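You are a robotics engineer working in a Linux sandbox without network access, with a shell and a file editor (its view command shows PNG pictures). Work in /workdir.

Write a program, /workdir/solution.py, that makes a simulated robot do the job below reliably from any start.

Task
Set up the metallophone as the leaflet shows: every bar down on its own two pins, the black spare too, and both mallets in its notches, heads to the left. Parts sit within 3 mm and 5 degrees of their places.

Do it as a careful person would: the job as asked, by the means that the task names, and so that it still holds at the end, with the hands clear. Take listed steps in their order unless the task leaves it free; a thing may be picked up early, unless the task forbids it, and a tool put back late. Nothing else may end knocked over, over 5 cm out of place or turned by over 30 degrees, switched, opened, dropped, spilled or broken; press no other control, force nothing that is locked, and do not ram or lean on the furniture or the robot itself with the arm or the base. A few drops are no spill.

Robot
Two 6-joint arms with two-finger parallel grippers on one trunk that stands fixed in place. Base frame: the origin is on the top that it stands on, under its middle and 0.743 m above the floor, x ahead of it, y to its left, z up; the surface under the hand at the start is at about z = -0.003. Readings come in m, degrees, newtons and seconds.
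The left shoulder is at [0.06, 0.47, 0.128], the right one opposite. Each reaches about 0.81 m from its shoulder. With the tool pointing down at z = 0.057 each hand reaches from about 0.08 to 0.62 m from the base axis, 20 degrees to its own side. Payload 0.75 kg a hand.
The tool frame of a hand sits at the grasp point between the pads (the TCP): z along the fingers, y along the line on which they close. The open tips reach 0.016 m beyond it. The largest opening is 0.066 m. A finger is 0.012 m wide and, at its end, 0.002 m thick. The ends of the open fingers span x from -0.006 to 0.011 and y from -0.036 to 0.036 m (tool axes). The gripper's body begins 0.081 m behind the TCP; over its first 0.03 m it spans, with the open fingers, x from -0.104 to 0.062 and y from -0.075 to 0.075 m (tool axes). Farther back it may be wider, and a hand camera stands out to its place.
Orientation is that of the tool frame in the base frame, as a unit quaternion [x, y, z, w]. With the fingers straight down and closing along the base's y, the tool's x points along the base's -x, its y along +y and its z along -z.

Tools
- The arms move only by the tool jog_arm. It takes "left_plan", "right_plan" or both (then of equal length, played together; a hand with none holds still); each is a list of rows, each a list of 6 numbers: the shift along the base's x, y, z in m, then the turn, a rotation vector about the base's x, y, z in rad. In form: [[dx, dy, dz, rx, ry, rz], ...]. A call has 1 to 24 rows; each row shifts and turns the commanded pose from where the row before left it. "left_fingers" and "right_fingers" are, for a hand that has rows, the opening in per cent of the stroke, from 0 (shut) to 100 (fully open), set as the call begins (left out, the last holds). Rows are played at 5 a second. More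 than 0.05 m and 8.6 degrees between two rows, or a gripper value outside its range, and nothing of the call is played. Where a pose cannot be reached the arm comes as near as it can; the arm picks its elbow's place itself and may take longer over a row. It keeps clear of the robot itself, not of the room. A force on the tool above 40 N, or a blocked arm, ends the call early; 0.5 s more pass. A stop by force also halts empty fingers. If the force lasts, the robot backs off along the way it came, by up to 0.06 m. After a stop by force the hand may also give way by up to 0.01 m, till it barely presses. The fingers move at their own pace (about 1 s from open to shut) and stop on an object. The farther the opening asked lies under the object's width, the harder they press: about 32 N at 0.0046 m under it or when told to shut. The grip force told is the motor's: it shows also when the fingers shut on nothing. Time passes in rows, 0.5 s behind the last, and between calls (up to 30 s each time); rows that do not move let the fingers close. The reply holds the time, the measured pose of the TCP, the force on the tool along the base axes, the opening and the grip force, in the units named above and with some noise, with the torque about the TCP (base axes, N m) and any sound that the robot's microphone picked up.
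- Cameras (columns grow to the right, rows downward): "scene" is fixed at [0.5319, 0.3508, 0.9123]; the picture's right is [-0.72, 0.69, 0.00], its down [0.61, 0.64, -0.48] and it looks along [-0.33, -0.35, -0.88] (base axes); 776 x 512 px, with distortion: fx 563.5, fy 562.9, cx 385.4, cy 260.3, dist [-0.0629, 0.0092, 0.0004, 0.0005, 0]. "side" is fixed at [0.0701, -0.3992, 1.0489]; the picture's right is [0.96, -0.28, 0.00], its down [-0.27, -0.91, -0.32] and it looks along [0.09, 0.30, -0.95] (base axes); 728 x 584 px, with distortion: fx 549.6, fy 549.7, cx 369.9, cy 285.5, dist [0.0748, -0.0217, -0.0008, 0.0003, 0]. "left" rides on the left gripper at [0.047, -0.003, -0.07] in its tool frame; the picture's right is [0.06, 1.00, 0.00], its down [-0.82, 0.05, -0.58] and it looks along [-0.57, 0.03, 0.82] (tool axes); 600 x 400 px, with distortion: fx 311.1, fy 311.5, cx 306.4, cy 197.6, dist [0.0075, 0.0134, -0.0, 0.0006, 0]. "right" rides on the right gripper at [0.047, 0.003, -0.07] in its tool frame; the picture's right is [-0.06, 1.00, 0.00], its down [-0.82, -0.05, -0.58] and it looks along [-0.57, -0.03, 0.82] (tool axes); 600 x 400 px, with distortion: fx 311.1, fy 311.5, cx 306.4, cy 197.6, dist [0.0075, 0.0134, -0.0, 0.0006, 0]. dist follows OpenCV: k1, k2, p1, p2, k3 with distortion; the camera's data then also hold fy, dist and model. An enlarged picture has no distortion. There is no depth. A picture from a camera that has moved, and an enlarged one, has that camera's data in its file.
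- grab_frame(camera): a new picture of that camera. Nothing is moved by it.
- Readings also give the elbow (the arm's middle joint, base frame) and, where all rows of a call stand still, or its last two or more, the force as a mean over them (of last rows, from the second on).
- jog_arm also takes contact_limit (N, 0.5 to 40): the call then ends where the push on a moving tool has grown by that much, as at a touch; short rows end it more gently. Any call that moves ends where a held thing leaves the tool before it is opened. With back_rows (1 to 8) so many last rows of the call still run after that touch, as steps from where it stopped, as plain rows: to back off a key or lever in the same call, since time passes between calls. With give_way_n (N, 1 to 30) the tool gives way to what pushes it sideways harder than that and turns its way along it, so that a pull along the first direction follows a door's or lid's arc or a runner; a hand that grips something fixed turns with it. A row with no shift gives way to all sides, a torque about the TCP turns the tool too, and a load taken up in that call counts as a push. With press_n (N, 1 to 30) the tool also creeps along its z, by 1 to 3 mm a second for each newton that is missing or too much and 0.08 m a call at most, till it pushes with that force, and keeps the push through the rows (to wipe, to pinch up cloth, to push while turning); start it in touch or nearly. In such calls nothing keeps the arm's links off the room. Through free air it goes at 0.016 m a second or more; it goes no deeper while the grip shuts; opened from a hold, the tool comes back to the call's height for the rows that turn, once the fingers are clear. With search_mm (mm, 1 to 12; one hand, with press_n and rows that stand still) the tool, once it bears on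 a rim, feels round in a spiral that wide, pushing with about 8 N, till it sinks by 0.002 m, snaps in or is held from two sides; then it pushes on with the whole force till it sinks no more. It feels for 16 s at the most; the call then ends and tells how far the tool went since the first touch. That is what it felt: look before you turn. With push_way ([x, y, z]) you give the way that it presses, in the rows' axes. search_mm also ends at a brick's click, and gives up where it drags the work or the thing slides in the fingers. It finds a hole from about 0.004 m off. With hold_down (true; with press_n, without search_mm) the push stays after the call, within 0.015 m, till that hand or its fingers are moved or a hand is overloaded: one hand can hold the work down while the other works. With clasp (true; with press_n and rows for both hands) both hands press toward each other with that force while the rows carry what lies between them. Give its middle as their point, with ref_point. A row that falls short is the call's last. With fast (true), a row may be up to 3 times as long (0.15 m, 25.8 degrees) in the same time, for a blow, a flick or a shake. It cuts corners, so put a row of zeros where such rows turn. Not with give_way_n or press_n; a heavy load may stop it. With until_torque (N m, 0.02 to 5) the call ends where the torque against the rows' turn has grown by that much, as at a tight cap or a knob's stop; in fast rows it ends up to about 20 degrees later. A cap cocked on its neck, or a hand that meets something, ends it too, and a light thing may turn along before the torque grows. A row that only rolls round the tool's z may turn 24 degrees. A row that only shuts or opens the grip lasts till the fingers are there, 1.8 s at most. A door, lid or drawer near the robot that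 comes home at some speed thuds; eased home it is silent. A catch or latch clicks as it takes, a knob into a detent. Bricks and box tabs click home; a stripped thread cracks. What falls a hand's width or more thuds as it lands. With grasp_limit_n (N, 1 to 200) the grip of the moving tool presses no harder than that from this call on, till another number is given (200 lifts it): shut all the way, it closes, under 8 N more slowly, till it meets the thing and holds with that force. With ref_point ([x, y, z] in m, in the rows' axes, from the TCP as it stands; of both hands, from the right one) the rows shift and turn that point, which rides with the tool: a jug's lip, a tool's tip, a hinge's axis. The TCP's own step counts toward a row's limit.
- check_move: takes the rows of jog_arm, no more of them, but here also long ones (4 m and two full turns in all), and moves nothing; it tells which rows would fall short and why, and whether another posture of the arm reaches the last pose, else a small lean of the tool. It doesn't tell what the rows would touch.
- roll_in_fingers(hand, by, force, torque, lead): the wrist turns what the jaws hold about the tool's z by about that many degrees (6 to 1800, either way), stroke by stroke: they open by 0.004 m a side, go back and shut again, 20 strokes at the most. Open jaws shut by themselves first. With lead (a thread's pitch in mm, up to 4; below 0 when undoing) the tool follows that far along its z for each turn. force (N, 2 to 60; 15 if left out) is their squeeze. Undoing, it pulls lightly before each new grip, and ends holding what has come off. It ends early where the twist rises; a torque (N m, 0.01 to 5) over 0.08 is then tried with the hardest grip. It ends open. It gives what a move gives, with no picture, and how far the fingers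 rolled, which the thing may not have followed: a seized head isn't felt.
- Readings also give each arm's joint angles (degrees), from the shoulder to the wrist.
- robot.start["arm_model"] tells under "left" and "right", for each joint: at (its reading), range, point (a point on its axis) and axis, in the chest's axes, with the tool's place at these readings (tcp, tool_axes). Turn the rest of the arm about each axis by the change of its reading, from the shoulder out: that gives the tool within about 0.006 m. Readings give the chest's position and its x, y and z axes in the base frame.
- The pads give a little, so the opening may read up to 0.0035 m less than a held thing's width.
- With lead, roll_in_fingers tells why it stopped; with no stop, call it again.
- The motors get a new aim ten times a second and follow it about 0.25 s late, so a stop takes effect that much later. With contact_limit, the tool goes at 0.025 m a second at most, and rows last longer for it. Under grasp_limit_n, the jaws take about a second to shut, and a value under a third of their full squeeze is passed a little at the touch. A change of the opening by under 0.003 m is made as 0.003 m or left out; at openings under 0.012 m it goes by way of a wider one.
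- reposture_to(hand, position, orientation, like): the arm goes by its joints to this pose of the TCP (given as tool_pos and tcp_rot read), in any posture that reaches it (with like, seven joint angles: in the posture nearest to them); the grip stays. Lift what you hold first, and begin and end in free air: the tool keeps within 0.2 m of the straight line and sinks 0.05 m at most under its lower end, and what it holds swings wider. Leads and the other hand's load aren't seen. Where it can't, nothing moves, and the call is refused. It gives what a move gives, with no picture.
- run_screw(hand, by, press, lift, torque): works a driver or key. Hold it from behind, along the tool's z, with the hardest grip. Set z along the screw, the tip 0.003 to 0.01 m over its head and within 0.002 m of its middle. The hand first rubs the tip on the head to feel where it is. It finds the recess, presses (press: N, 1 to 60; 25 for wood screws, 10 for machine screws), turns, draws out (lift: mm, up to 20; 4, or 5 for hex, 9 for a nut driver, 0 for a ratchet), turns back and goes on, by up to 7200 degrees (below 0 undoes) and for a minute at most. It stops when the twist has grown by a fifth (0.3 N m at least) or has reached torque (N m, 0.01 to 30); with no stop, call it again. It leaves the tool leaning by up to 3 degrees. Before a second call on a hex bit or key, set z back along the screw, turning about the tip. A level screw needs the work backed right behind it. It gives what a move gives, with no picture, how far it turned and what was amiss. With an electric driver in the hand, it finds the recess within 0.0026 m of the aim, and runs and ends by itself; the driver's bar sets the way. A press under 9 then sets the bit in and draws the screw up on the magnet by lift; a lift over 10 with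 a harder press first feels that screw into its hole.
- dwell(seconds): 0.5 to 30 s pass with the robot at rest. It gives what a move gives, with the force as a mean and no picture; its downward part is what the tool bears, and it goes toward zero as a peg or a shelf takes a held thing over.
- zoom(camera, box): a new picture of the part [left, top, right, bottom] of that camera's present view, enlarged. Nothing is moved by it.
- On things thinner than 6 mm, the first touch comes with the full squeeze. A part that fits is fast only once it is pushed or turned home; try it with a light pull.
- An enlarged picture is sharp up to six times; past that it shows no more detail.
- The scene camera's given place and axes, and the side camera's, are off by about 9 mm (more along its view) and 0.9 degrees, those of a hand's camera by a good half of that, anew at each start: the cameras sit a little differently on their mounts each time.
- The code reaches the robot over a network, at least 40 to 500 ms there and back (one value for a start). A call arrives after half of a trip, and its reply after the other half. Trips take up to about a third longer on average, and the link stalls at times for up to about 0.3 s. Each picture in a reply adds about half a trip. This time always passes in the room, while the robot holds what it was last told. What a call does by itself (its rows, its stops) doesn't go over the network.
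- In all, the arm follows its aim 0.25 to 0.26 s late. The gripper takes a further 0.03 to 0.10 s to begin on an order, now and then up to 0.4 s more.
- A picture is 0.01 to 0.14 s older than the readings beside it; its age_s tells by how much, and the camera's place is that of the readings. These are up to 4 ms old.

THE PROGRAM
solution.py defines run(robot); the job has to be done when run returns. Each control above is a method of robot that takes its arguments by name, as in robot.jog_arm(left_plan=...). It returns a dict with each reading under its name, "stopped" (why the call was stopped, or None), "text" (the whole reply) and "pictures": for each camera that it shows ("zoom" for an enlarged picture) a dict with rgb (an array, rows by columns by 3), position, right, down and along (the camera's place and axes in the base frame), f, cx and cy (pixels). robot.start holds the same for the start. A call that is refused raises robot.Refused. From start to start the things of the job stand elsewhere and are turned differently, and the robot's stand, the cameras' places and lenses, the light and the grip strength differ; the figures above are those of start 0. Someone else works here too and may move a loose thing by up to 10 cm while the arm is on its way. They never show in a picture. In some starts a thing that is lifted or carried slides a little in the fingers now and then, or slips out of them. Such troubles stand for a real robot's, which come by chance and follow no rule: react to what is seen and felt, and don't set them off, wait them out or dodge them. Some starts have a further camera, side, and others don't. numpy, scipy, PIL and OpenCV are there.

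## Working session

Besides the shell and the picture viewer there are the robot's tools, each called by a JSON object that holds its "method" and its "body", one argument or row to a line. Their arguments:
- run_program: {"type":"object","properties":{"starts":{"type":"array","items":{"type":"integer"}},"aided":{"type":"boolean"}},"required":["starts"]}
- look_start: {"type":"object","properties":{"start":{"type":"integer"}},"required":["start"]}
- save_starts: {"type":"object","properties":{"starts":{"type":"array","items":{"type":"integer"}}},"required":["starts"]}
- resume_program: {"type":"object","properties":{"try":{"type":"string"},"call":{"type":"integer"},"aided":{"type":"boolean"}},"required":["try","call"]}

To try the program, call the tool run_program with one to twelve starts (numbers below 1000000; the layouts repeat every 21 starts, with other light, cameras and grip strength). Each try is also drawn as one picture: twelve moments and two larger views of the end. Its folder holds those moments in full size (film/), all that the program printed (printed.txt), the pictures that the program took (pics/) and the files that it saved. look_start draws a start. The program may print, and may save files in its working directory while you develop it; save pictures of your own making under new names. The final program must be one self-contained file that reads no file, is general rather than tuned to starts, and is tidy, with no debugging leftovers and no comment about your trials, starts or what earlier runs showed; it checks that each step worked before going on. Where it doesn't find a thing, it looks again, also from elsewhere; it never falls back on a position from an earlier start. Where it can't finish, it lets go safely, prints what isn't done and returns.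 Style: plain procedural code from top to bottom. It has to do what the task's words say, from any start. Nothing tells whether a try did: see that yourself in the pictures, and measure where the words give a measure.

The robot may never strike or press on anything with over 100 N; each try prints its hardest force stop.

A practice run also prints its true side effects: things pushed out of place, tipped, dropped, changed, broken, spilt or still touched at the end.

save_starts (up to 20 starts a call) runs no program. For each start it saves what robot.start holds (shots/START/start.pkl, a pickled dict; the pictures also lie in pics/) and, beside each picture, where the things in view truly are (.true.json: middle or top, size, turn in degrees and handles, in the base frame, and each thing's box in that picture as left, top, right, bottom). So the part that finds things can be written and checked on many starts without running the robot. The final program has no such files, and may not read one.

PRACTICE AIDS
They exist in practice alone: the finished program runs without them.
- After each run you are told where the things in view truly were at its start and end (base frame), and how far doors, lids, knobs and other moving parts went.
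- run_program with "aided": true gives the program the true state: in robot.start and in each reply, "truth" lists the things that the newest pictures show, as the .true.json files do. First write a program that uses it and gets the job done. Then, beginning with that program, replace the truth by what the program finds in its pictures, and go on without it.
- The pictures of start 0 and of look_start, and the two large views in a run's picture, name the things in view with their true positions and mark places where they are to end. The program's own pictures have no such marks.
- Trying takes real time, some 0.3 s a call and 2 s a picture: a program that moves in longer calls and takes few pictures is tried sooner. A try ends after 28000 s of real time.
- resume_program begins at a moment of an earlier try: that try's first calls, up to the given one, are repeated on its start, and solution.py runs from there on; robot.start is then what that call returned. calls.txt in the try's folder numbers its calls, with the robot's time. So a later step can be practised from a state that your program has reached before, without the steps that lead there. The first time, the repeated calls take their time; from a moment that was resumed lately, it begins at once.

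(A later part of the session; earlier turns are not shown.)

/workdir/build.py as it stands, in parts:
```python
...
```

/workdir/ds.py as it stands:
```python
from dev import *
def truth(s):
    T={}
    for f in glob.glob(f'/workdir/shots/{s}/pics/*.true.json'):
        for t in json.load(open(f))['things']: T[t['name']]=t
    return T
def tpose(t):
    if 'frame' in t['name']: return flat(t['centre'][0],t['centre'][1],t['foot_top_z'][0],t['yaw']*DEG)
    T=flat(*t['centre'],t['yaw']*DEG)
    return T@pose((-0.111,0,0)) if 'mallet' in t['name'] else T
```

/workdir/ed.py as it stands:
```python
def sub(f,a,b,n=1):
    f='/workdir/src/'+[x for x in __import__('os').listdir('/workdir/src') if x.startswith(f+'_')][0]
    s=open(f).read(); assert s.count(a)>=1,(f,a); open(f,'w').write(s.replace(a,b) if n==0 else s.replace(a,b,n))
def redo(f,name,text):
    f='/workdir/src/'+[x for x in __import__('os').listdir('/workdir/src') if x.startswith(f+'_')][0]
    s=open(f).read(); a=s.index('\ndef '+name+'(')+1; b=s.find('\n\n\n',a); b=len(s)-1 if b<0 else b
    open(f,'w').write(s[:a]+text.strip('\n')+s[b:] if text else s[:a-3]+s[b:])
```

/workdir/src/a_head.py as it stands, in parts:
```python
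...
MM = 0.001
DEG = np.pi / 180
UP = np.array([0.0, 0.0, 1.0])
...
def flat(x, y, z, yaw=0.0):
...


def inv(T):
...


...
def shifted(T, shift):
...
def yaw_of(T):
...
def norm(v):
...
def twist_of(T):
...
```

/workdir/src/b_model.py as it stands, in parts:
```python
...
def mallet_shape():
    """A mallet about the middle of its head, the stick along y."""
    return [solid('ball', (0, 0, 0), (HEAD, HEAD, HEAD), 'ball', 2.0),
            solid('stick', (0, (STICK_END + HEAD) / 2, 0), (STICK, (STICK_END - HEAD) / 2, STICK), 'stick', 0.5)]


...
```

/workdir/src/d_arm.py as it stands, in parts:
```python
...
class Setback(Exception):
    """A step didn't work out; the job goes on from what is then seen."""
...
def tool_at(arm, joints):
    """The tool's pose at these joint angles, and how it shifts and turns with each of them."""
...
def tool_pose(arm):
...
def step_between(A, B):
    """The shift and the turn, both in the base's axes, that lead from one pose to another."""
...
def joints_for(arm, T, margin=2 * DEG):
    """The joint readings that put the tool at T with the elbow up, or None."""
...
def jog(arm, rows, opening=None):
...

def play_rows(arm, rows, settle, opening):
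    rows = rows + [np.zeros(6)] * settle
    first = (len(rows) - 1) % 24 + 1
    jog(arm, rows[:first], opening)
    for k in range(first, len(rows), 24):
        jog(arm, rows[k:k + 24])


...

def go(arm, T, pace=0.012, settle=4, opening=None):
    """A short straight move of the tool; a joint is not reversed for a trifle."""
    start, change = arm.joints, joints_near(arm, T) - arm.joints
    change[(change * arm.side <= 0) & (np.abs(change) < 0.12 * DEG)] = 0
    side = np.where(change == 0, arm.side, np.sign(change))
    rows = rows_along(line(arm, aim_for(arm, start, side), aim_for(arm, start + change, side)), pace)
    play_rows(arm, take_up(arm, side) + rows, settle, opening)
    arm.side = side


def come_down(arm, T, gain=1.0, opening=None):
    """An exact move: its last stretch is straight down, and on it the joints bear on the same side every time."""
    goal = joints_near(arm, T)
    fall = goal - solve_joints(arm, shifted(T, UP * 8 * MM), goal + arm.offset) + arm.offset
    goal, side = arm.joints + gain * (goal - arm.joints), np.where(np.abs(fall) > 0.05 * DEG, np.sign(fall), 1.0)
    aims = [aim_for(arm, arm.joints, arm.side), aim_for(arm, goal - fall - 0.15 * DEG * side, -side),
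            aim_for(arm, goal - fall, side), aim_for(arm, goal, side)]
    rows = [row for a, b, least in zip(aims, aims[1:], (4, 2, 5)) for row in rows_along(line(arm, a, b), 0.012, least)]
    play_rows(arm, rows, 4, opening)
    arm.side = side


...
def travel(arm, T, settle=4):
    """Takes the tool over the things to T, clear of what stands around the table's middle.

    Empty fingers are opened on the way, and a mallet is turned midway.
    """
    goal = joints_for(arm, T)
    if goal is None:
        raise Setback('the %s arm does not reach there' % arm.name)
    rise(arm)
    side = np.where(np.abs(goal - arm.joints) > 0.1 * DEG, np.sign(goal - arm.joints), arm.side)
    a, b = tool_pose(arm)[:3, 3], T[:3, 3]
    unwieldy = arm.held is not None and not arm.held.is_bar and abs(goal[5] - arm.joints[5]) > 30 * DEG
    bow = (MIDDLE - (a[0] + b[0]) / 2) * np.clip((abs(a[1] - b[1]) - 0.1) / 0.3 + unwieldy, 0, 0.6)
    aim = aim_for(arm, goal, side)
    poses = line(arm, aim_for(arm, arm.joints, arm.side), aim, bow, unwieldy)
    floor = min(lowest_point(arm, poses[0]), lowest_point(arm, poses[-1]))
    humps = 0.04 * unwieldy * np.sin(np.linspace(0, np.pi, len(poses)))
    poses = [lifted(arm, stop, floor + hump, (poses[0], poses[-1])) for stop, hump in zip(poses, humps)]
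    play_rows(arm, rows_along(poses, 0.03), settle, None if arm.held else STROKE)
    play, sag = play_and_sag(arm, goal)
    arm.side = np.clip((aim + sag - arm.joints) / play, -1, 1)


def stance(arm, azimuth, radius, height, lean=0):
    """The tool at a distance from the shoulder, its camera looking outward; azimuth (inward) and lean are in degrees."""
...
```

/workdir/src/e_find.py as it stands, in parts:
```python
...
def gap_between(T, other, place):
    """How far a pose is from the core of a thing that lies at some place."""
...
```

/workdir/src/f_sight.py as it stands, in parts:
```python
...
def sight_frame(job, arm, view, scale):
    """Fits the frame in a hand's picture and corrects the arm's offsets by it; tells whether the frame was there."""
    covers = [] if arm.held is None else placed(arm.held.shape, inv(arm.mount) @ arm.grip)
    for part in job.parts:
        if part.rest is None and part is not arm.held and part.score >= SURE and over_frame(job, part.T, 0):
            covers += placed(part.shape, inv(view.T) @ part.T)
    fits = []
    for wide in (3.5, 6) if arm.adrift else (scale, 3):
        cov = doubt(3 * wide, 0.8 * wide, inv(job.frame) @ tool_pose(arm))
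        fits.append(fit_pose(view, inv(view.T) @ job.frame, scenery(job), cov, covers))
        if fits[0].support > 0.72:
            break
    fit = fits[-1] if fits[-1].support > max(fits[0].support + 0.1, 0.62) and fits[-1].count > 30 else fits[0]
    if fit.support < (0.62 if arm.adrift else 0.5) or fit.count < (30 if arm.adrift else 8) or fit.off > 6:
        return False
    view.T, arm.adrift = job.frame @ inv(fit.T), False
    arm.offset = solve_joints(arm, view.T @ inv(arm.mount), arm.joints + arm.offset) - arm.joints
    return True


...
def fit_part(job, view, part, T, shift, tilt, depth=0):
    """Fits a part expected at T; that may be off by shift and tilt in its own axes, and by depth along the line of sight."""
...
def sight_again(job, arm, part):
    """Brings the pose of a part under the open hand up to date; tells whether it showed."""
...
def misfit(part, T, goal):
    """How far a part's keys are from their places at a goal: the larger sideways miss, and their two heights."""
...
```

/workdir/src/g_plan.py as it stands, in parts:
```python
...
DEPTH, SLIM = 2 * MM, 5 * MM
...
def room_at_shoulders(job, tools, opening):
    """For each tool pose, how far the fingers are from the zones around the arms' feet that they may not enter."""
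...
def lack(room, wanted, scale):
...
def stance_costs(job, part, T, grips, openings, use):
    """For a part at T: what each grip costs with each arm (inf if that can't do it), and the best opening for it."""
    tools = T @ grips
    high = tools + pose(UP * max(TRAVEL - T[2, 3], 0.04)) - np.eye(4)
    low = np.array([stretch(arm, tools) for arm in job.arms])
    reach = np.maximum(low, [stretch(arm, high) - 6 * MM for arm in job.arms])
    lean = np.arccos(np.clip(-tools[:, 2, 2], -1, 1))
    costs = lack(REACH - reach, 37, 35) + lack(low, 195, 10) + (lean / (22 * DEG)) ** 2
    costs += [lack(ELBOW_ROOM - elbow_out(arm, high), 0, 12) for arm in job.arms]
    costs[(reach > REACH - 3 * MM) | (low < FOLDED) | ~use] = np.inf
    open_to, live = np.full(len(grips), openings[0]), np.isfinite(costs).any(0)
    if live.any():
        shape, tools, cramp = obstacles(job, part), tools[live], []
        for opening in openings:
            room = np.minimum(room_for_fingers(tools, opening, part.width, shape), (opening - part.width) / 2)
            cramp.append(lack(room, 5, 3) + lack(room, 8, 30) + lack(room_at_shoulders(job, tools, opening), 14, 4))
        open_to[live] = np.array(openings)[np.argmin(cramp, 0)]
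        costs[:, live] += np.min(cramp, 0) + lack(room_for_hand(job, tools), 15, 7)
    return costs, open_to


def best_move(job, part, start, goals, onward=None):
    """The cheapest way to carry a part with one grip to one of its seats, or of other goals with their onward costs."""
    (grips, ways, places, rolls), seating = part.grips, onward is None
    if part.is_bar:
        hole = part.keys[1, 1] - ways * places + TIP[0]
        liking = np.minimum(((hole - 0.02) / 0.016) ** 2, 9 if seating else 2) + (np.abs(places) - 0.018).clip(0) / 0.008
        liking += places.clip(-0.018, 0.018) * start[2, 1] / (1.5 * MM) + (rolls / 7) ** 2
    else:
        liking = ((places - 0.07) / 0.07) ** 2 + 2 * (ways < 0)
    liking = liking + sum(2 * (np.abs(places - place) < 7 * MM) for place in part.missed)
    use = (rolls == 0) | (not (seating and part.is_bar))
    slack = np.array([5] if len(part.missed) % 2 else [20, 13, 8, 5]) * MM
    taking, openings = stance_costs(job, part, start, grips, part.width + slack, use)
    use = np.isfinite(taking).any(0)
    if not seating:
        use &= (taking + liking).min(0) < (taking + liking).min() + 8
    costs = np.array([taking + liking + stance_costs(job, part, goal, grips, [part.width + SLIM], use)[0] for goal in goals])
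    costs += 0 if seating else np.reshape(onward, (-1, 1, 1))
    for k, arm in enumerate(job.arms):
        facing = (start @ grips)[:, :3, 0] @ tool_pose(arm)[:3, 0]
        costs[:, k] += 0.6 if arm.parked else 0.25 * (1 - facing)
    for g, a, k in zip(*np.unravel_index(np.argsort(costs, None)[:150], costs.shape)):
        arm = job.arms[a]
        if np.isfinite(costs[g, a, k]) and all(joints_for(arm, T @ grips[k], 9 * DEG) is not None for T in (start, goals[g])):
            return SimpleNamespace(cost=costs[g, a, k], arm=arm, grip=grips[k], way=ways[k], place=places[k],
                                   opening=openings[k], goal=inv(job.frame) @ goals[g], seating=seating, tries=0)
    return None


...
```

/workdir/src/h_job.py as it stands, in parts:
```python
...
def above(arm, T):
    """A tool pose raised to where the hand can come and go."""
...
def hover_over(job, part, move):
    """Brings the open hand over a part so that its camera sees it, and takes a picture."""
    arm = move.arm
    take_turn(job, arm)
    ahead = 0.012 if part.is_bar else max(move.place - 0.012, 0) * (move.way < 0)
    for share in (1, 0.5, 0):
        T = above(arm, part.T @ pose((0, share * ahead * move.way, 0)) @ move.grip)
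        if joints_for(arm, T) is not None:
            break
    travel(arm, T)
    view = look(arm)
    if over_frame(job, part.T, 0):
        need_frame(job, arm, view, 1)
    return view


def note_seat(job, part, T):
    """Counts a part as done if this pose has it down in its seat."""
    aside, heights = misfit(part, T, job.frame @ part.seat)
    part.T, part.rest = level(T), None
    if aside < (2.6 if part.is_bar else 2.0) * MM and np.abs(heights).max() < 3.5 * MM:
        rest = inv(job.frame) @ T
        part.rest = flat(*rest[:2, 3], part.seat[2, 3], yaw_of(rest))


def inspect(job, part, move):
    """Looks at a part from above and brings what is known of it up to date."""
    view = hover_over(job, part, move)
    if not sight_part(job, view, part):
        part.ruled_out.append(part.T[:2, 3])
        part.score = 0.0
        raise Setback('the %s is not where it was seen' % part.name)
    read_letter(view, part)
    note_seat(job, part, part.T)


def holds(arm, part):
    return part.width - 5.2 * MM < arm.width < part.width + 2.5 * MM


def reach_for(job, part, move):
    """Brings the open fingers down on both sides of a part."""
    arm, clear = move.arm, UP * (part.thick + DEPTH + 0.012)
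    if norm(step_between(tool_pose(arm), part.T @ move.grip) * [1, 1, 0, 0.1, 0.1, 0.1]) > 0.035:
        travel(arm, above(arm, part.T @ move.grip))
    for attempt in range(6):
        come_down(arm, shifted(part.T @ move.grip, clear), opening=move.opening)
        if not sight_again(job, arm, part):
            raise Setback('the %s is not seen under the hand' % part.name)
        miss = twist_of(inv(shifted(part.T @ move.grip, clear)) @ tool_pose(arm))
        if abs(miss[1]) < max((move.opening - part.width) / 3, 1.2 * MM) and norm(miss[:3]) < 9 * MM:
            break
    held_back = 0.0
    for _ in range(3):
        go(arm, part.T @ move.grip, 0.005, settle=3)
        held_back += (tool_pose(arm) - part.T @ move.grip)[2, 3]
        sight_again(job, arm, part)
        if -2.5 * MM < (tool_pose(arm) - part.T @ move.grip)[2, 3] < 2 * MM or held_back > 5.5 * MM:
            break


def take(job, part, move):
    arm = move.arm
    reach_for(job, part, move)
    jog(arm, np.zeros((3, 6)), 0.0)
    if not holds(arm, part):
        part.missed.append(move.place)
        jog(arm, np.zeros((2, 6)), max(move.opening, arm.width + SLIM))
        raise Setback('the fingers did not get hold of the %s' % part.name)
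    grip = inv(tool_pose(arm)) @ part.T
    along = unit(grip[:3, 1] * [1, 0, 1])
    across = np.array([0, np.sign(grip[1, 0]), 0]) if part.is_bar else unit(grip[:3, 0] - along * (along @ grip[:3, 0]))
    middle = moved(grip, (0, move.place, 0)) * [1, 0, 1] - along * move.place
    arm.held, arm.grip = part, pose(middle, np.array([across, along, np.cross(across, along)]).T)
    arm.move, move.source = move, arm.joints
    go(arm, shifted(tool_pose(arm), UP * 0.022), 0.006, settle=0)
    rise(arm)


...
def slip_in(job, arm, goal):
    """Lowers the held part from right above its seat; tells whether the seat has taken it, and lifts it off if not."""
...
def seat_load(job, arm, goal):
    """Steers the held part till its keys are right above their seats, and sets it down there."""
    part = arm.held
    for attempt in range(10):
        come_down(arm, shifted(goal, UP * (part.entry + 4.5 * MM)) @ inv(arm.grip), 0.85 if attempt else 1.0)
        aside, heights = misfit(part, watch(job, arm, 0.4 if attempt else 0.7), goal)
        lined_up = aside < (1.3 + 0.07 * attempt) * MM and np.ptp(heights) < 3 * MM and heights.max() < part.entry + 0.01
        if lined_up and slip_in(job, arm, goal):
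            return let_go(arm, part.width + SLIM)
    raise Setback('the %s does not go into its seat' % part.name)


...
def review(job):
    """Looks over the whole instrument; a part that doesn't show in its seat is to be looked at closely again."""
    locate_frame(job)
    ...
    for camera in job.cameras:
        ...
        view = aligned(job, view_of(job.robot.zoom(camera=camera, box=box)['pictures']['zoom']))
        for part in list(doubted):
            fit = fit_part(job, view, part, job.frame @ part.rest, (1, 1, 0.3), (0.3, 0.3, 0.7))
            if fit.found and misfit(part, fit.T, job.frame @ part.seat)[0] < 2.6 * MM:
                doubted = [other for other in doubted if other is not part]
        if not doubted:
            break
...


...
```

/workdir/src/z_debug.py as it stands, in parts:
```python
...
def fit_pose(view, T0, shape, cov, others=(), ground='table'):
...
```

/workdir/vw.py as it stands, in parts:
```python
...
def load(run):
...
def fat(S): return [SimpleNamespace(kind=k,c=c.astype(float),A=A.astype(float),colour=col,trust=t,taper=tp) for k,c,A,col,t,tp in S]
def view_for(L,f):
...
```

```bash
cd /workdir && cat > t47.py <<'E'
from vw import *
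for run in ('22','20','19'):
  L=load(run); done=set()
  for k,f in enumerate(L['fits']):
    if f['what']!='ball' or f['support']<0.7 or f['n'] in done: continue
    done.add(f['n']); v=view_for(L,f); txt=''
    T0=f['VT']@f['T']
    if f['caller']!='sight_load': T0=flat(*T0[:3,3],yaw_of(T0))
    else: T0=f['VT']@f['T0']
    for trust in (0.5,0.15,0.05):
        sh=mallet_shape(); sh[1].trust=trust
        q=fit_pose(v,inv(f['VT'])@T0,sh,f['cov'],fat(f['others']),f['ground']); T=f['VT']@q.T
        txt+=' | tilt %5.1f z %5.1f dy %4.1f sup %.2f'%(np.degrees(np.arcsin(T[2,1])),T[2,3]*1000,(inv(T0)@T)[1,3]*1000,q.support)
    print(run,k,f['caller'][-5:],txt)
E
python3 t47.py
```

```text
22 260 esses  | tilt  -2.8 z  15.3 dy -0.1 sup 0.94 | tilt  -1.3 z  15.7 dy  0.2 sup 0.97 | tilt  -0.5 z  15.8 dy  0.2 sup 0.99
22 262 again  | tilt  -1.2 z  16.8 dy  0.0 sup 0.96 | tilt  -0.5 z  17.0 dy  0.2 sup 0.97 | tilt  -0.2 z  17.0 dy  0.3 sup 0.99
22 263 again  | tilt  -1.9 z  17.1 dy -0.1 sup 0.96 | tilt  -0.7 z  17.2 dy  0.0 sup 0.96 | tilt  -0.3 z  17.2 dy  0.1 sup 0.98
22 264 _load  | tilt  -0.3 z 102.4 dy -0.4 sup 0.92 | tilt  -0.9 z 102.6 dy -0.1 sup 0.96 | tilt  -1.0 z 102.6 dy -0.1 sup 0.98
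22 267 _load  | tilt   0.1 z  36.4 dy -0.4 sup 0.81 | tilt   0.1 z  36.5 dy -0.2 sup 0.92 | tilt   0.1 z  36.6 dy -0.1 sup 0.97
22 272 _load  | tilt  -0.0 z  41.0 dy -0.1 sup 0.84 | tilt  -0.1 z  41.0 dy  0.0 sup 0.92 | tilt  -0.1 z  41.1 dy  0.1 sup 0.97
22 277 _load  | tilt  -1.6 z  29.0 dy -0.3 sup 0.89 | tilt  -1.6 z  29.0 dy -0.2 sup 0.95 | tilt  -1.7 z  29.1 dy -0.1 sup 0.98
22 281 esses  | tilt   0.3 z  26.2 dy -0.4 sup 0.80 | tilt   0.3 z  26.2 dy -0.4 sup 0.90 | tilt   0.3 z  26.2 dy -0.4 sup 0.96
22 291 esses  | tilt   0.3 z  26.3 dy -0.3 sup 0.77 | tilt   0.3 z  26.2 dy -0.3 sup 0.88 | tilt   0.3 z  26.2 dy -0.3 sup 0.95
22 299 esses  | tilt  -3.1 z  13.3 dy -0.0 sup 0.97 | tilt  -1.4 z  13.7 dy  0.2 sup 0.98 | tilt  -0.6 z  13.8 dy  0.3 sup 0.99
22 300 again  | tilt  -1.0 z  15.5 dy  0.2 sup 0.89 | tilt  -0.5 z  15.6 dy  0.3 sup 0.95 | tilt  -0.2 z  15.7 dy  0.3 sup 0.98
22 301 again  | tilt  -1.8 z  15.9 dy -0.1 sup 0.92 | tilt  -0.5 z  16.0 dy  0.1 sup 0.95 | tilt  -0.1 z  16.1 dy  0.1 sup 0.98
22 302 _load  | tilt   0.7 z 101.3 dy  0.0 sup 0.99 | tilt   0.5 z 101.4 dy  0.2 sup 1.00 | tilt   0.5 z 101.4 dy  0.2 sup 1.00
22 319 _load  | tilt  -0.3 z 101.3 dy -0.2 sup 0.99 | tilt  -0.4 z 101.4 dy -0.0 sup 1.00 | tilt  -0.4 z 101.4 dy  0.0 sup 1.00
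22 340 esses  | tilt  -2.8 z  15.1 dy  0.0 sup 0.99 | tilt  -1.3 z  15.2 dy  0.1 sup 1.00 | tilt  -0.5 z  15.5 dy  0.4 sup 1.00
22 341 again  | tilt  -1.4 z  16.3 dy -0.0 sup 0.94 | tilt  -0.5 z  16.4 dy  0.2 sup 0.96 | tilt  -0.2 z  16.5 dy  0.3 sup 0.98
22 342 again  | tilt  -1.9 z  16.8 dy -0.2 sup 0.97 | tilt  -0.8 z  16.9 dy -0.0 sup 0.96 | tilt  -0.3 z  16.9 dy  0.0 sup 0.99
22 343 _load  | tilt  -0.7 z 104.1 dy  0.6 sup 0.89 | tilt  -0.9 z 104.2 dy  0.9 sup 0.94 | tilt  -1.1 z 104.3 dy  1.0 sup 0.98
22 346 _load  | tilt   0.8 z  41.2 dy  0.2 sup 0.88 | tilt   0.7 z  41.2 dy  0.1 sup 0.93 | tilt   0.6 z  41.2 dy  0.2 sup 0.97
22 349 _load  | tilt  -0.1 z  39.8 dy -0.1 sup 0.83 | tilt  -0.2 z  39.8 dy -0.0 sup 0.91 | tilt  -0.1 z  39.9 dy  0.1 sup 0.97
22 353 _load  | tilt   0.2 z  38.9 dy  0.0 sup 0.98 | tilt   0.2 z  38.9 dy  0.1 sup 0.99 | tilt   0.2 z  38.9 dy  0.1 sup 1.00
22 372 _load  | tilt   0.4 z  99.2 dy  0.3 sup 0.98 | tilt   0.3 z  99.3 dy  0.6 sup 0.96 | tilt   0.3 z  99.4 dy  0.7 sup 0.96
22 389 esses  | tilt  -2.6 z  14.6 dy  0.0 sup 0.99 | tilt  -1.4 z  15.0 dy  0.4 sup 1.00 | tilt  -0.5 z  15.0 dy  0.4 sup 1.00
22 390 again  | tilt  -2.2 z  15.9 dy -0.1 sup 0.97 | tilt  -0.5 z  16.2 dy  0.3 sup 0.94 | tilt  -0.2 z  16.2 dy  0.4 sup 0.97
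22 391 again  | tilt  -2.3 z  16.6 dy -0.3 sup 0.96 | tilt  -0.9 z  16.8 dy  0.0 sup 0.93 | tilt  -0.3 z  16.9 dy  0.2 sup 0.97
22 392 _load  | tilt  -0.1 z 101.4 dy  0.2 sup 0.91 | tilt  -0.5 z 101.6 dy  0.5 sup 0.95 | tilt  -0.7 z 101.6 dy  0.7 sup 0.98
22 409 _load  | tilt  -2.0 z 106.0 dy  0.4 sup 0.91 | tilt  -2.4 z 106.1 dy  0.6 sup 0.95 | tilt  -2.5 z 106.2 dy  0.7 sup 0.98
22 412 _load  | tilt   1.2 z  37.1 dy -0.9 sup 0.91 | tilt   0.9 z  37.2 dy -0.7 sup 0.96 | tilt   0.8 z  37.3 dy -0.6 sup 0.98
22 415 _load  | tilt   0.2 z  40.2 dy -0.2 sup 0.93 | tilt   0.0 z  40.3 dy -0.1 sup 0.96 | tilt   0.0 z  40.3 dy -0.1 sup 0.98
22 418 _load  | tilt   0.0 z  38.5 dy -0.1 sup 0.84 | tilt  -0.1 z  38.5 dy -0.0 sup 0.93 | tilt  -0.1 z  38.5 dy  0.0 sup 0.97
22 422 _load  | tilt   0.3 z  39.8 dy  0.1 sup 0.97 | tilt   0.4 z  39.8 dy  0.1 sup 0.98 | tilt   0.4 z  39.8 dy  0.2 sup 0.99
22 425 _load  | tilt  -0.9 z  27.0 dy  0.2 sup 0.89 | tilt  -0.6 z  27.0 dy  0.2 sup 0.90 | tilt  -0.6 z  27.0 dy  0.2 sup 0.92
22 437 again  | tilt  -1.0 z  23.6 dy  0.5 sup 0.83 | tilt  -0.4 z  23.8 dy  0.8 sup 0.90 | tilt  -0.2 z  23.8 dy  0.8 sup 0.95
22 438 again  | tilt  -1.4 z  24.2 dy  0.3 sup 0.91 | tilt  -0.9 z  24.1 dy  0.0 sup 0.95 | tilt  -0.5 z  24.1 dy  0.1 sup 0.98
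22 439 _load  | tilt  -1.1 z 101.9 dy  1.4 sup 1.00 | tilt  -1.1 z 102.0 dy  1.6 sup 1.00 | tilt  -1.0 z 102.0 dy  1.6 sup 1.00
22 442 _load  | tilt   0.2 z  39.0 dy -0.6 sup 0.93 | tilt   0.3 z  39.0 dy -0.6 sup 0.96 | tilt   0.4 z  39.0 dy -0.5 sup 0.98
22 445 _load  | tilt   0.1 z  37.9 dy -0.1 sup 0.92 | tilt   0.2 z  37.9 dy -0.1 sup 0.96 | tilt   0.2 z  37.9 dy -0.1 sup 0.98
22 447 _load  | tilt   0.1 z  39.7 dy -0.1 sup 0.94 | tilt   0.0 z  39.7 dy -0.0 sup 0.96 | tilt   0.0 z  39.8 dy -0.0 sup 0.98
22 450 _load  | tilt   0.0 z  27.7 dy -0.0 sup 0.92 | tilt   0.1 z  27.7 dy -0.1 sup 0.96 | tilt   0.1 z  27.7 dy  0.0 sup 0.98
22 454 esses  | tilt   0.1 z  25.9 dy -0.2 sup 0.73 | tilt   0.1 z  25.9 dy -0.2 sup 0.85 | tilt   0.1 z  25.9 dy -0.2 sup 0.93
22 481 eview  | tilt   0.0 z  27.5 dy  0.0 sup 0.88 | tilt   0.0 z  27.5 dy  0.1 sup 0.92 | tilt   0.0 z  27.5 dy  0.1 sup 0.96
20 305 esses  | tilt  -3.9 z  15.1 dy  2.8 sup 0.97 | tilt  -1.5 z  15.8 dy  3.3 sup 0.97 | tilt  -0.3 z  16.0 dy  3.5 sup 0.96
20 307 again  | tilt  -1.7 z  17.9 dy  1.6 sup 0.93 | tilt  -0.9 z  18.0 dy  1.7 sup 0.97 | tilt  -0.4 z  18.1 dy  1.8 sup 0.99
20 308 again  | tilt  -1.1 z  18.5 dy  1.2 sup 0.84 | tilt  -0.6 z  18.6 dy  1.3 sup 0.92 | tilt  -0.3 z  18.6 dy  1.4 sup 0.97
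20 309 _load  | tilt   1.4 z 108.1 dy  1.6 sup 0.98 | tilt   1.6 z 108.2 dy  1.7 sup 0.99 | tilt   1.7 z 108.2 dy  1.7 sup 0.99
20 316 _load  | tilt   2.9 z  93.2 dy  1.5 sup 0.92 | tilt   3.4 z  93.2 dy  1.5 sup 0.95 | tilt   3.6 z  93.2 dy  1.5 sup 0.97
19 586 esses  | tilt  -1.8 z  17.3 dy  4.1 sup 0.93 | tilt  -0.7 z  18.7 dy  5.7 sup 0.96 | tilt   0.1 z  19.0 dy  6.1 sup 0.98
19 588 again  | tilt  -1.0 z  23.8 dy  3.8 sup 0.84 | tilt  -0.5 z  23.9 dy  3.9 sup 0.92 | tilt  -0.3 z  23.9 dy  3.9 sup 0.97
19 589 again  | tilt  -0.8 z  22.9 dy  3.3 sup 0.84 | tilt  -0.4 z  23.0 dy  3.5 sup 0.91 | tilt  -0.3 z  23.0 dy  3.5 sup 0.96
19 590 again  | tilt  -0.8 z  24.3 dy  2.8 sup 0.81 | tilt  -0.5 z  24.4 dy  3.0 sup 0.91 | tilt  -0.3 z  24.4 dy  3.0 sup 0.96
19 591 _load  | tilt  -2.0 z 107.9 dy  1.9 sup 0.87 | tilt  -2.1 z 107.8 dy  1.9 sup 0.93 | tilt  -2.1 z 107.8 dy  1.9 sup 0.97
19 598 _load  | tilt  -2.0 z 105.1 dy  1.4 sup 0.85 | tilt  -2.1 z 105.1 dy  1.3 sup 0.92 | tilt  -2.1 z 105.1 dy  1.3 sup 0.97
```

```bash
cd /workdir && python3 - <<'E'
from ed import *
sub('b',"'stick', 0.5)]","'stick', 0.15)]")
sub('h','ahead = 0.012 if part.is_bar else max(move.place - 0.012, 0) * (move.way < 0)','ahead = 0.012 if part.is_bar else 0.08 + move.way * (0.092 - move.place)')
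redo('h','note_seat','''
def note_seat(job, part, T):
    """Counts a part as done if this pose has it down in its seat."""
    aside, heights = misfit(part, T, job.frame @ part.seat)
    if aside < (2.6 if part.is_bar else 2.2) * MM and np.abs(heights).max() < 3.5 * MM:
        rest = inv(job.frame) @ T
        part.rest = flat(*rest[:2, 3], part.seat[2, 3], yaw_of(rest))
''')
sub('h','''    note_seat(job, part, part.T)
''','''    note_seat(job, part, part.T)
    for other in job.parts:
        if other is not part and other.rest is not None and gap_between(job.frame @ other.rest, part, part.T) < 0.06:
            sight_seated(job, view, other)
''')
sub('h','''def inspect(job''','''def sight_seated(job, view, part):
    """Tells whether a seated part still shows in its seat, and notes how it lies within its play there."""
    fit = fit_part(job, view, part, job.frame @ part.rest, (1, 1, 0.2), (0.2, 0.2, 0.8))
    if fit.found:
        note_seat(job, part, fit.T)
    return fit.found and misfit(part, fit.T, job.frame @ part.seat)[0] < 2.6 * MM


def inspect(job''')
sub('h','''        for part in list(doubted):
            fit = fit_part(job, view, part, job.frame @ part.rest, (1, 1, 0.3), (0.3, 0.3, 0.7))
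            if fit.found and misfit(part, fit.T, job.frame @ part.seat)[0] < 2.6 * MM:
                doubted = [other for other in doubted if other is not part]
''','''        doubted = [part for part in doubted if not sight_seated(job, view, part)]
''')
sub('f','(0.62 if arm.adrift else 0.5)','(0.62 if arm.adrift else 0.45)')
redo('h','reach_for','''
def reach_for(job, part, move):
    """Brings the open fingers down on both sides of a part; tells whether they got there."""
    arm, clear = move.arm, UP * (part.thick + DEPTH + 0.012)
    start = above(arm, part.T @ move.grip)
    if norm(step_between(tool_pose(arm), start) * [1, 1, 0, 0.1, 0.1, 0.1]) > 0.035:
        travel(arm, start, 0)
    jog(arm, np.zeros((1, 6)), move.opening)
    for attempt in range(7):
        come_down(arm, shifted(part.T @ move.grip, clear))
        if not sight_again(job, arm, part):
            return False
        miss = twist_of(inv(shifted(part.T @ move.grip, clear)) @ tool_pose(arm))
        if abs(miss[1]) < (move.opening - part.width) * (0.3 + 0.03 * attempt) and norm(miss[:3]) < 9 * MM:
            break
    else:
        return False
    held_back = 0.0
    for _ in range(3):
        go(arm, part.T @ move.grip, 0.005, settle=3)
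        held_back += (tool_pose(arm) - part.T @ move.grip)[2, 3]
        sight_again(job, arm, part)
        too_high = (tool_pose(arm) - part.T @ move.grip)[2, 3]
        if -2.5 * MM < too_high < 2 * MM or held_back > 5.5 * MM:
            break
    return too_high < 5 * MM
''')
sub('h','''    reach_for(job, part, move)
    jog(arm, np.zeros((3, 6)), 0.0)
    if not holds(arm, part):
        part.missed.append(move.place)
''','''    part.missed.append(move.place)
    if not reach_for(job, part, move):
        raise Setback('the fingers did not get down beside the %s' % part.name)
    jog(arm, np.zeros((3, 6)), 0.0)
    if not holds(arm, part):
''')
sub('h','''    grip = inv(tool_pose(arm)) @ part.T
''','''    part.missed.pop()
    grip = inv(tool_pose(arm)) @ part.T
''')
sub('d','def come_down(arm, T, gain=1.0, opening=None):','def come_down(arm, T, gain=1.0):')
sub('d','play_rows(arm, rows, 4, opening)','play_rows(arm, rows, 4)')
sub('d','def go(arm, T, pace=0.012, settle=4, opening=None):','def go(arm, T, pace=0.012, settle=4):')
sub('d','+ rows, settle, opening)','+ rows, settle)')
sub('d','def play_rows(arm, rows, settle, opening):','def play_rows(arm, rows, settle, opening=None):')
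sub('d','''    arm.side = np.clip((aim + sag - arm.joints) / play, -1, 1)
''','''    arm.side = np.clip((aim + sag - arm.joints) / play, -1, 1)
    if norm(step_between(tool_pose(arm), T)[:3]) > 0.04:
        raise Setback('the %s arm did not get there' % arm.name)
''')
sub('h','''        lined_up = aside < (1.3 + 0.07 * attempt) * MM and np.ptp(heights) < 3 * MM and heights.max() < part.entry + 0.01
        if lined_up and slip_in(job, arm, goal):''','''        lined_up = aside < (1.3 + 0.07 * attempt) * MM and np.ptp(heights) < (3 if part.is_bar else 6) * MM
        if lined_up and heights.mean() < part.entry + 0.009 and slip_in(job, arm, goal):''')
sub('g','''    for g, a, k in zip(*np.unravel_index(np.argsort(costs, None)[:150], costs.shape)):
        arm = job.arms[a]
        if np.isfinite(costs[g, a, k]) and all(joints_for(arm, T @ grips[k], 9 * DEG) is not None for T in (start, goals[g])):
            return SimpleNamespace(cost=costs[g, a, k], arm=arm, grip=grips[k], way=ways[k], place=places[k],
                                   opening=openings[k], goal=inv(job.frame) @ goals[g], seating=seating, tries=0)
    return None
''','''    best, least = None, np.inf
    for g, a, k in zip(*np.unravel_index(np.argsort(costs, None)[:300], costs.shape)):
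        if costs[g, a, k] >= least:
            break
        cost = costs[g, a, k] + sum(posture_cost(job, job.arms[a], T @ grips[k], openings[k]) for T in (start, goals[g]))
        if cost < least:
            best, least = SimpleNamespace(cost=cost, arm=job.arms[a], grip=grips[k], way=ways[k], place=places[k], tries=0,
                                          opening=openings[k], goal=inv(job.frame) @ goals[g], seating=seating), cost
    return best
''')
sub('g','''def best_move(''','''def posture_cost(job, arm, T, opening):
    """What a tool pose costs as the robot itself reckons it, by its readings; inf if the joints can't take it."""
    joints = joints_for(arm, T, 9 * DEG)
    return np.inf if joints is None else lack(room_at_shoulders(job, tool_at(arm, joints)[0][None], opening), 13, 3.5)[0]


def best_move(''')
sub('g','lack(room_at_shoulders(job, tools, opening), 14, 4)','lack(room_at_shoulders(job, tools, opening), 20, 10)')
E
python3 t18.py 16 20; python3 build.py debug None 12
```

```text
16 27s L1 L2 R8>L4 L3 R8>L3 L19/21,21@-66>e33!13L3 R8>L3 L3 R4/10,10 L3 R4/10,10 R3 L3 R3 L2 L2
17 15s L2/10,10 L2 R8>L4 L3 R8>L3 L6/20,20e33 R9/30,30 L3 R3 L3 R3 R3 L4/10,10e33 R3 L2 L2
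18 18s L5/30,30 L4/20,20 R8>L4 L3 R4/10,10 L5/20,20 R3 L3 R3 L5/10,10 R3 R9/7,7>R3 L9/20,20>R3 R3 L2/10,10 R2/12,0
19 22s L6>R1 L2e33 R4 L3 R3 L5/20,20e34 R3 L4/10,10 R3 L8>R3 R9/30,30!9 R3 L8/10,10>e34R3 R3 R1 R1
1789 lines
```

{"method": "run_program", "body": {
  "starts": [21,22]
}}

```text
start 21: the program ran to its end; ended at 1647 s after 686 calls; force stops 0; side effects: none; picture: runs/023_start21/film.png
truly, at the start (base frame, m): metallophone frame middle [0.287, -0.088, 0.026], turned -96.0 degrees; long red bar middle [0.141, 0.233, 0.015], turned 7.0 degrees; long orange bar middle [0.309, -0.453, 0.015], turned 23.0 degrees; long yellow bar middle [0.275, 0.249, 0.015], turned 7.0 degrees; long green bar middle [0.475, -0.383, 0.015], turned 23.0 degrees; long teal bar middle [0.051, 0.222, 0.015], turned 7.0 degrees; long blue bar middle [0.392, -0.418, 0.015], turned 23.0 degrees; long purple bar middle [0.319, 0.255, 0.015], turned 7.0 degrees; short red bar middle [0.433, -0.401, 0.015], turned 23.0 degrees; short orange bar middle [0.185, 0.238, 0.015], turned 7.0 degrees; short yellow bar middle [0.267, -0.47, 0.015], turned 23.0 degrees; short green bar middle [0.516, -0.366, 0.015], turned 23.0 degrees; short teal bar middle [0.096, 0.228, 0.015], turned 7.0 degrees; short blue bar middle [0.35, -0.436, 0.015], turned 23.0 degrees; spare black bar middle [0.23, 0.244, 0.015], turned 7.0 degrees; ball mallet middle [0.457, -0.088, 0.018], turned -89.0 degrees
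truly, at the end (base frame, m): metallophone frame middle [0.288, -0.088, 0.026], turned -96.0 degrees; long red bar middle [0.33, 0.071, 0.043], turned -96.0 degrees; long orange bar middle [0.328, 0.044, 0.043], turned -95.0 degrees; long yellow bar middle [0.324, 0.018, 0.043], turned -96.0 degrees; long green bar middle [0.321, -0.009, 0.043], turned -96.0 degrees; long teal bar middle [0.319, -0.037, 0.043], turned -95.0 degrees; long blue bar middle [0.316, -0.063, 0.043], turned -96.0 degrees; long purple bar middle [0.315, -0.09, 0.043], turned -96.0 degrees; short red bar middle [0.311, -0.118, 0.043], turned -95.0 degrees; short orange bar middle [0.309, -0.144, 0.043], turned -95.0 degrees; short yellow bar middle [0.307, -0.17, 0.043], turned -96.0 degrees; short green bar middle [0.304, -0.197, 0.043], turned -96.0 degrees; short teal bar middle [0.301, -0.224, 0.043], turned -95.0 degrees; short blue bar middle [0.299, -0.251, 0.043], turned -96.0 degrees; spare black bar middle [0.38, -0.21, 0.023], turned 175.0 degrees; ball mallet middle [0.214, -0.085, 0.025], turned -95.0 degrees
Setback: the left arm was stopped: stopped in row 11 (left hand): the held thing left the tool; the commanded pose is now the measured one
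Setback: the fingers did not get down beside the short red bar
The metallophone is set up.
setbacks 2 calls 686 pics 223 robot time 1647 real 1865

start 22: the program ran to its end; ended at 1252 s after 579 calls; force stops 0; side effects: none; picture: runs/023_start22/film.png
truly, at the start (base frame, m): metallophone frame middle [0.272, -0.001, 0.021], turned 102.0 degrees; long red bar middle [0.311, 0.363, 0.011], turned 11.0 degrees; long orange bar middle [0.239, -0.378, 0.011], turned 15.0 degrees; long yellow bar middle [0.443, 0.389, 0.011], turned 11.0 degrees; long green bar middle [0.412, -0.331, 0.011], turned 15.0 degrees; long teal bar middle [0.222, 0.345, 0.011], turned 11.0 degrees; long blue bar middle [0.326, -0.355, 0.011], turned 15.0 degrees; long purple bar middle [0.487, 0.397, 0.011], turned 11.0 degrees; short red bar middle [0.369, -0.343, 0.011], turned 15.0 degrees; short orange bar middle [0.355, 0.371, 0.011], turned 11.0 degrees; short yellow bar middle [0.195, -0.39, 0.011], turned 15.0 degrees; short green bar middle [0.456, -0.319, 0.011], turned 15.0 degrees; short teal bar middle [0.266, 0.354, 0.011], turned 11.0 degrees; short blue bar middle [0.291, -0.425, 0.006], turned -157.0 degrees; spare black bar middle [0.399, 0.38, 0.011], turned 11.0 degrees; ball mallet middle [0.44, -0.062, 0.013], turned -81.0 degrees
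truly, at the end (base frame, m): metallophone frame middle [0.272, -0.003, 0.021], turned 102.0 degrees; long red bar middle [0.278, -0.168, 0.039], turned 102.0 degrees; long orange bar middle [0.274, -0.141, 0.039], turned 102.0 degrees; long yellow bar middle [0.268, -0.115, 0.039], turned 102.0 degrees; long green bar middle [0.263, -0.088, 0.039], turned 102.0 degrees; long teal bar middle [0.256, -0.062, 0.039], turned 102.0 degrees; long blue bar middle [0.25, -0.036, 0.039], turned 102.0 degrees; long purple bar middle [0.244, -0.009, 0.039], turned 102.0 degrees; short red bar middle [0.239, 0.017, 0.039], turned 103.0 degrees; short orange bar middle [0.234, 0.044, 0.039], turned 102.0 degrees; short yellow bar middle [0.228, 0.07, 0.039], turned 102.0 degrees; short green bar middle [0.222, 0.096, 0.039], turned 102.0 degrees; short teal bar middle [0.218, 0.123, 0.039], turned 103.0 degrees; short blue bar middle [0.211, 0.15, 0.039], turned 102.0 degrees; spare black bar middle [0.146, 0.085, 0.019], turned 12.0 degrees; ball mallet middle [0.372, 0.021, 0.02], turned 102.0 degrees
Setback: the right arm is at the end of its reach
Setback: the right arm is at the end of its reach
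The metallophone is set up.
setbacks 2 calls 579 pics 187 robot time 1252 real 1505
```

```bash
cd /workdir; ls runs | tail -3; sed -i 's#/workdir/runs/$1\*/trace.txt#/workdir/runs/${1%%:*}*${1/#[0-9][0-9][0-9]/}/trace.txt#; s#${1/\#\[0-9\]\[0-9\]\[0-9\]/}#X#' /dev/null; cat > sm.sh <<'E'
#!/bin/bash
# one line per go; RUN or RUN:start
for d in /workdir/runs/${1%%:*}_start$( [[ $1 == *:* ]] && echo ${1##*:} || echo '*' ); do echo "== $(basename $d)"
grep -E "========|SETBACK|SEATED|  plan | review|locate_frame|search|put_back|slip_in|turn_over" $d/trace.txt | sed 's/  */ /g' | awk '{ if ($3=="advance") {printf "\n%s %s %s:", $1,$5,$6} else if ($3=="plan") {printf " %s%s%s", toupper(substr($4,1,1)), ($8==1?"+":"-"), ($NF=="RELAY"?">":"")} else if ($3=="SETBACK") {printf " [%s", $1; for(i=5;i<=NF&&i<=18;i++) printf " %s",$i; printf "]"} else if ($NF=="SEATED") printf " OK"; else if ($3=="slip_in") printf " in%s", substr($4,1,1); else printf " %s",$3 }' | if [ -z "$2" ]; then grep -v -E '^[0-9]+ [a-z]+ [a-z]+:( locate_frame)?( search)?( [LR][+-]>?){2,3}( inT OK)?$'; else cat; fi; done
E
cat > tr.sh <<'E'
#!/bin/bash
awk -v a=$2 -v b=$3 '$1>=a && $1<=b' /workdir/runs/${1%%:*}_start$( [[ $1 == *:* ]] && echo ${1##*:} || echo '*' )/trace.txt | grep -v -E "${HIDE:-grip \[}" | sed 's/  */ /g' | cut -c1-${4:-150}
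E
./sm.sh 023
```

```text
022_start16
023_start21
023_start22
== 023_start21

396 short teal: L+> L+> [414 left arm was stopped: stopped in row 11 (left hand): the held thing left]
468 first mallet: search R+ R+ inF inF inF inT OK
524 second mallet: R+ R+ inT OK review locate_frame
553 short red: R- R- [575 fingers did not get down beside the short red bar]
604 first mallet: R+ R+ inT
629 first mallet: R+ R+ inT
654 first mallet: R+ R+ inT
681 first mallet: R+ OK
683 second mallet: R+ OK
== 023_start22

479 second mallet: R+ R+ inF inF [520 right arm is at the end of its reach]
520 second mallet: [523 right arm is at the end of its reach]
523 second mallet: put_back search R+ R+ inT OK review locate_frame
562 first mallet: R+ OKsed: -e expression #1, char 60: unknown option to 's'
```

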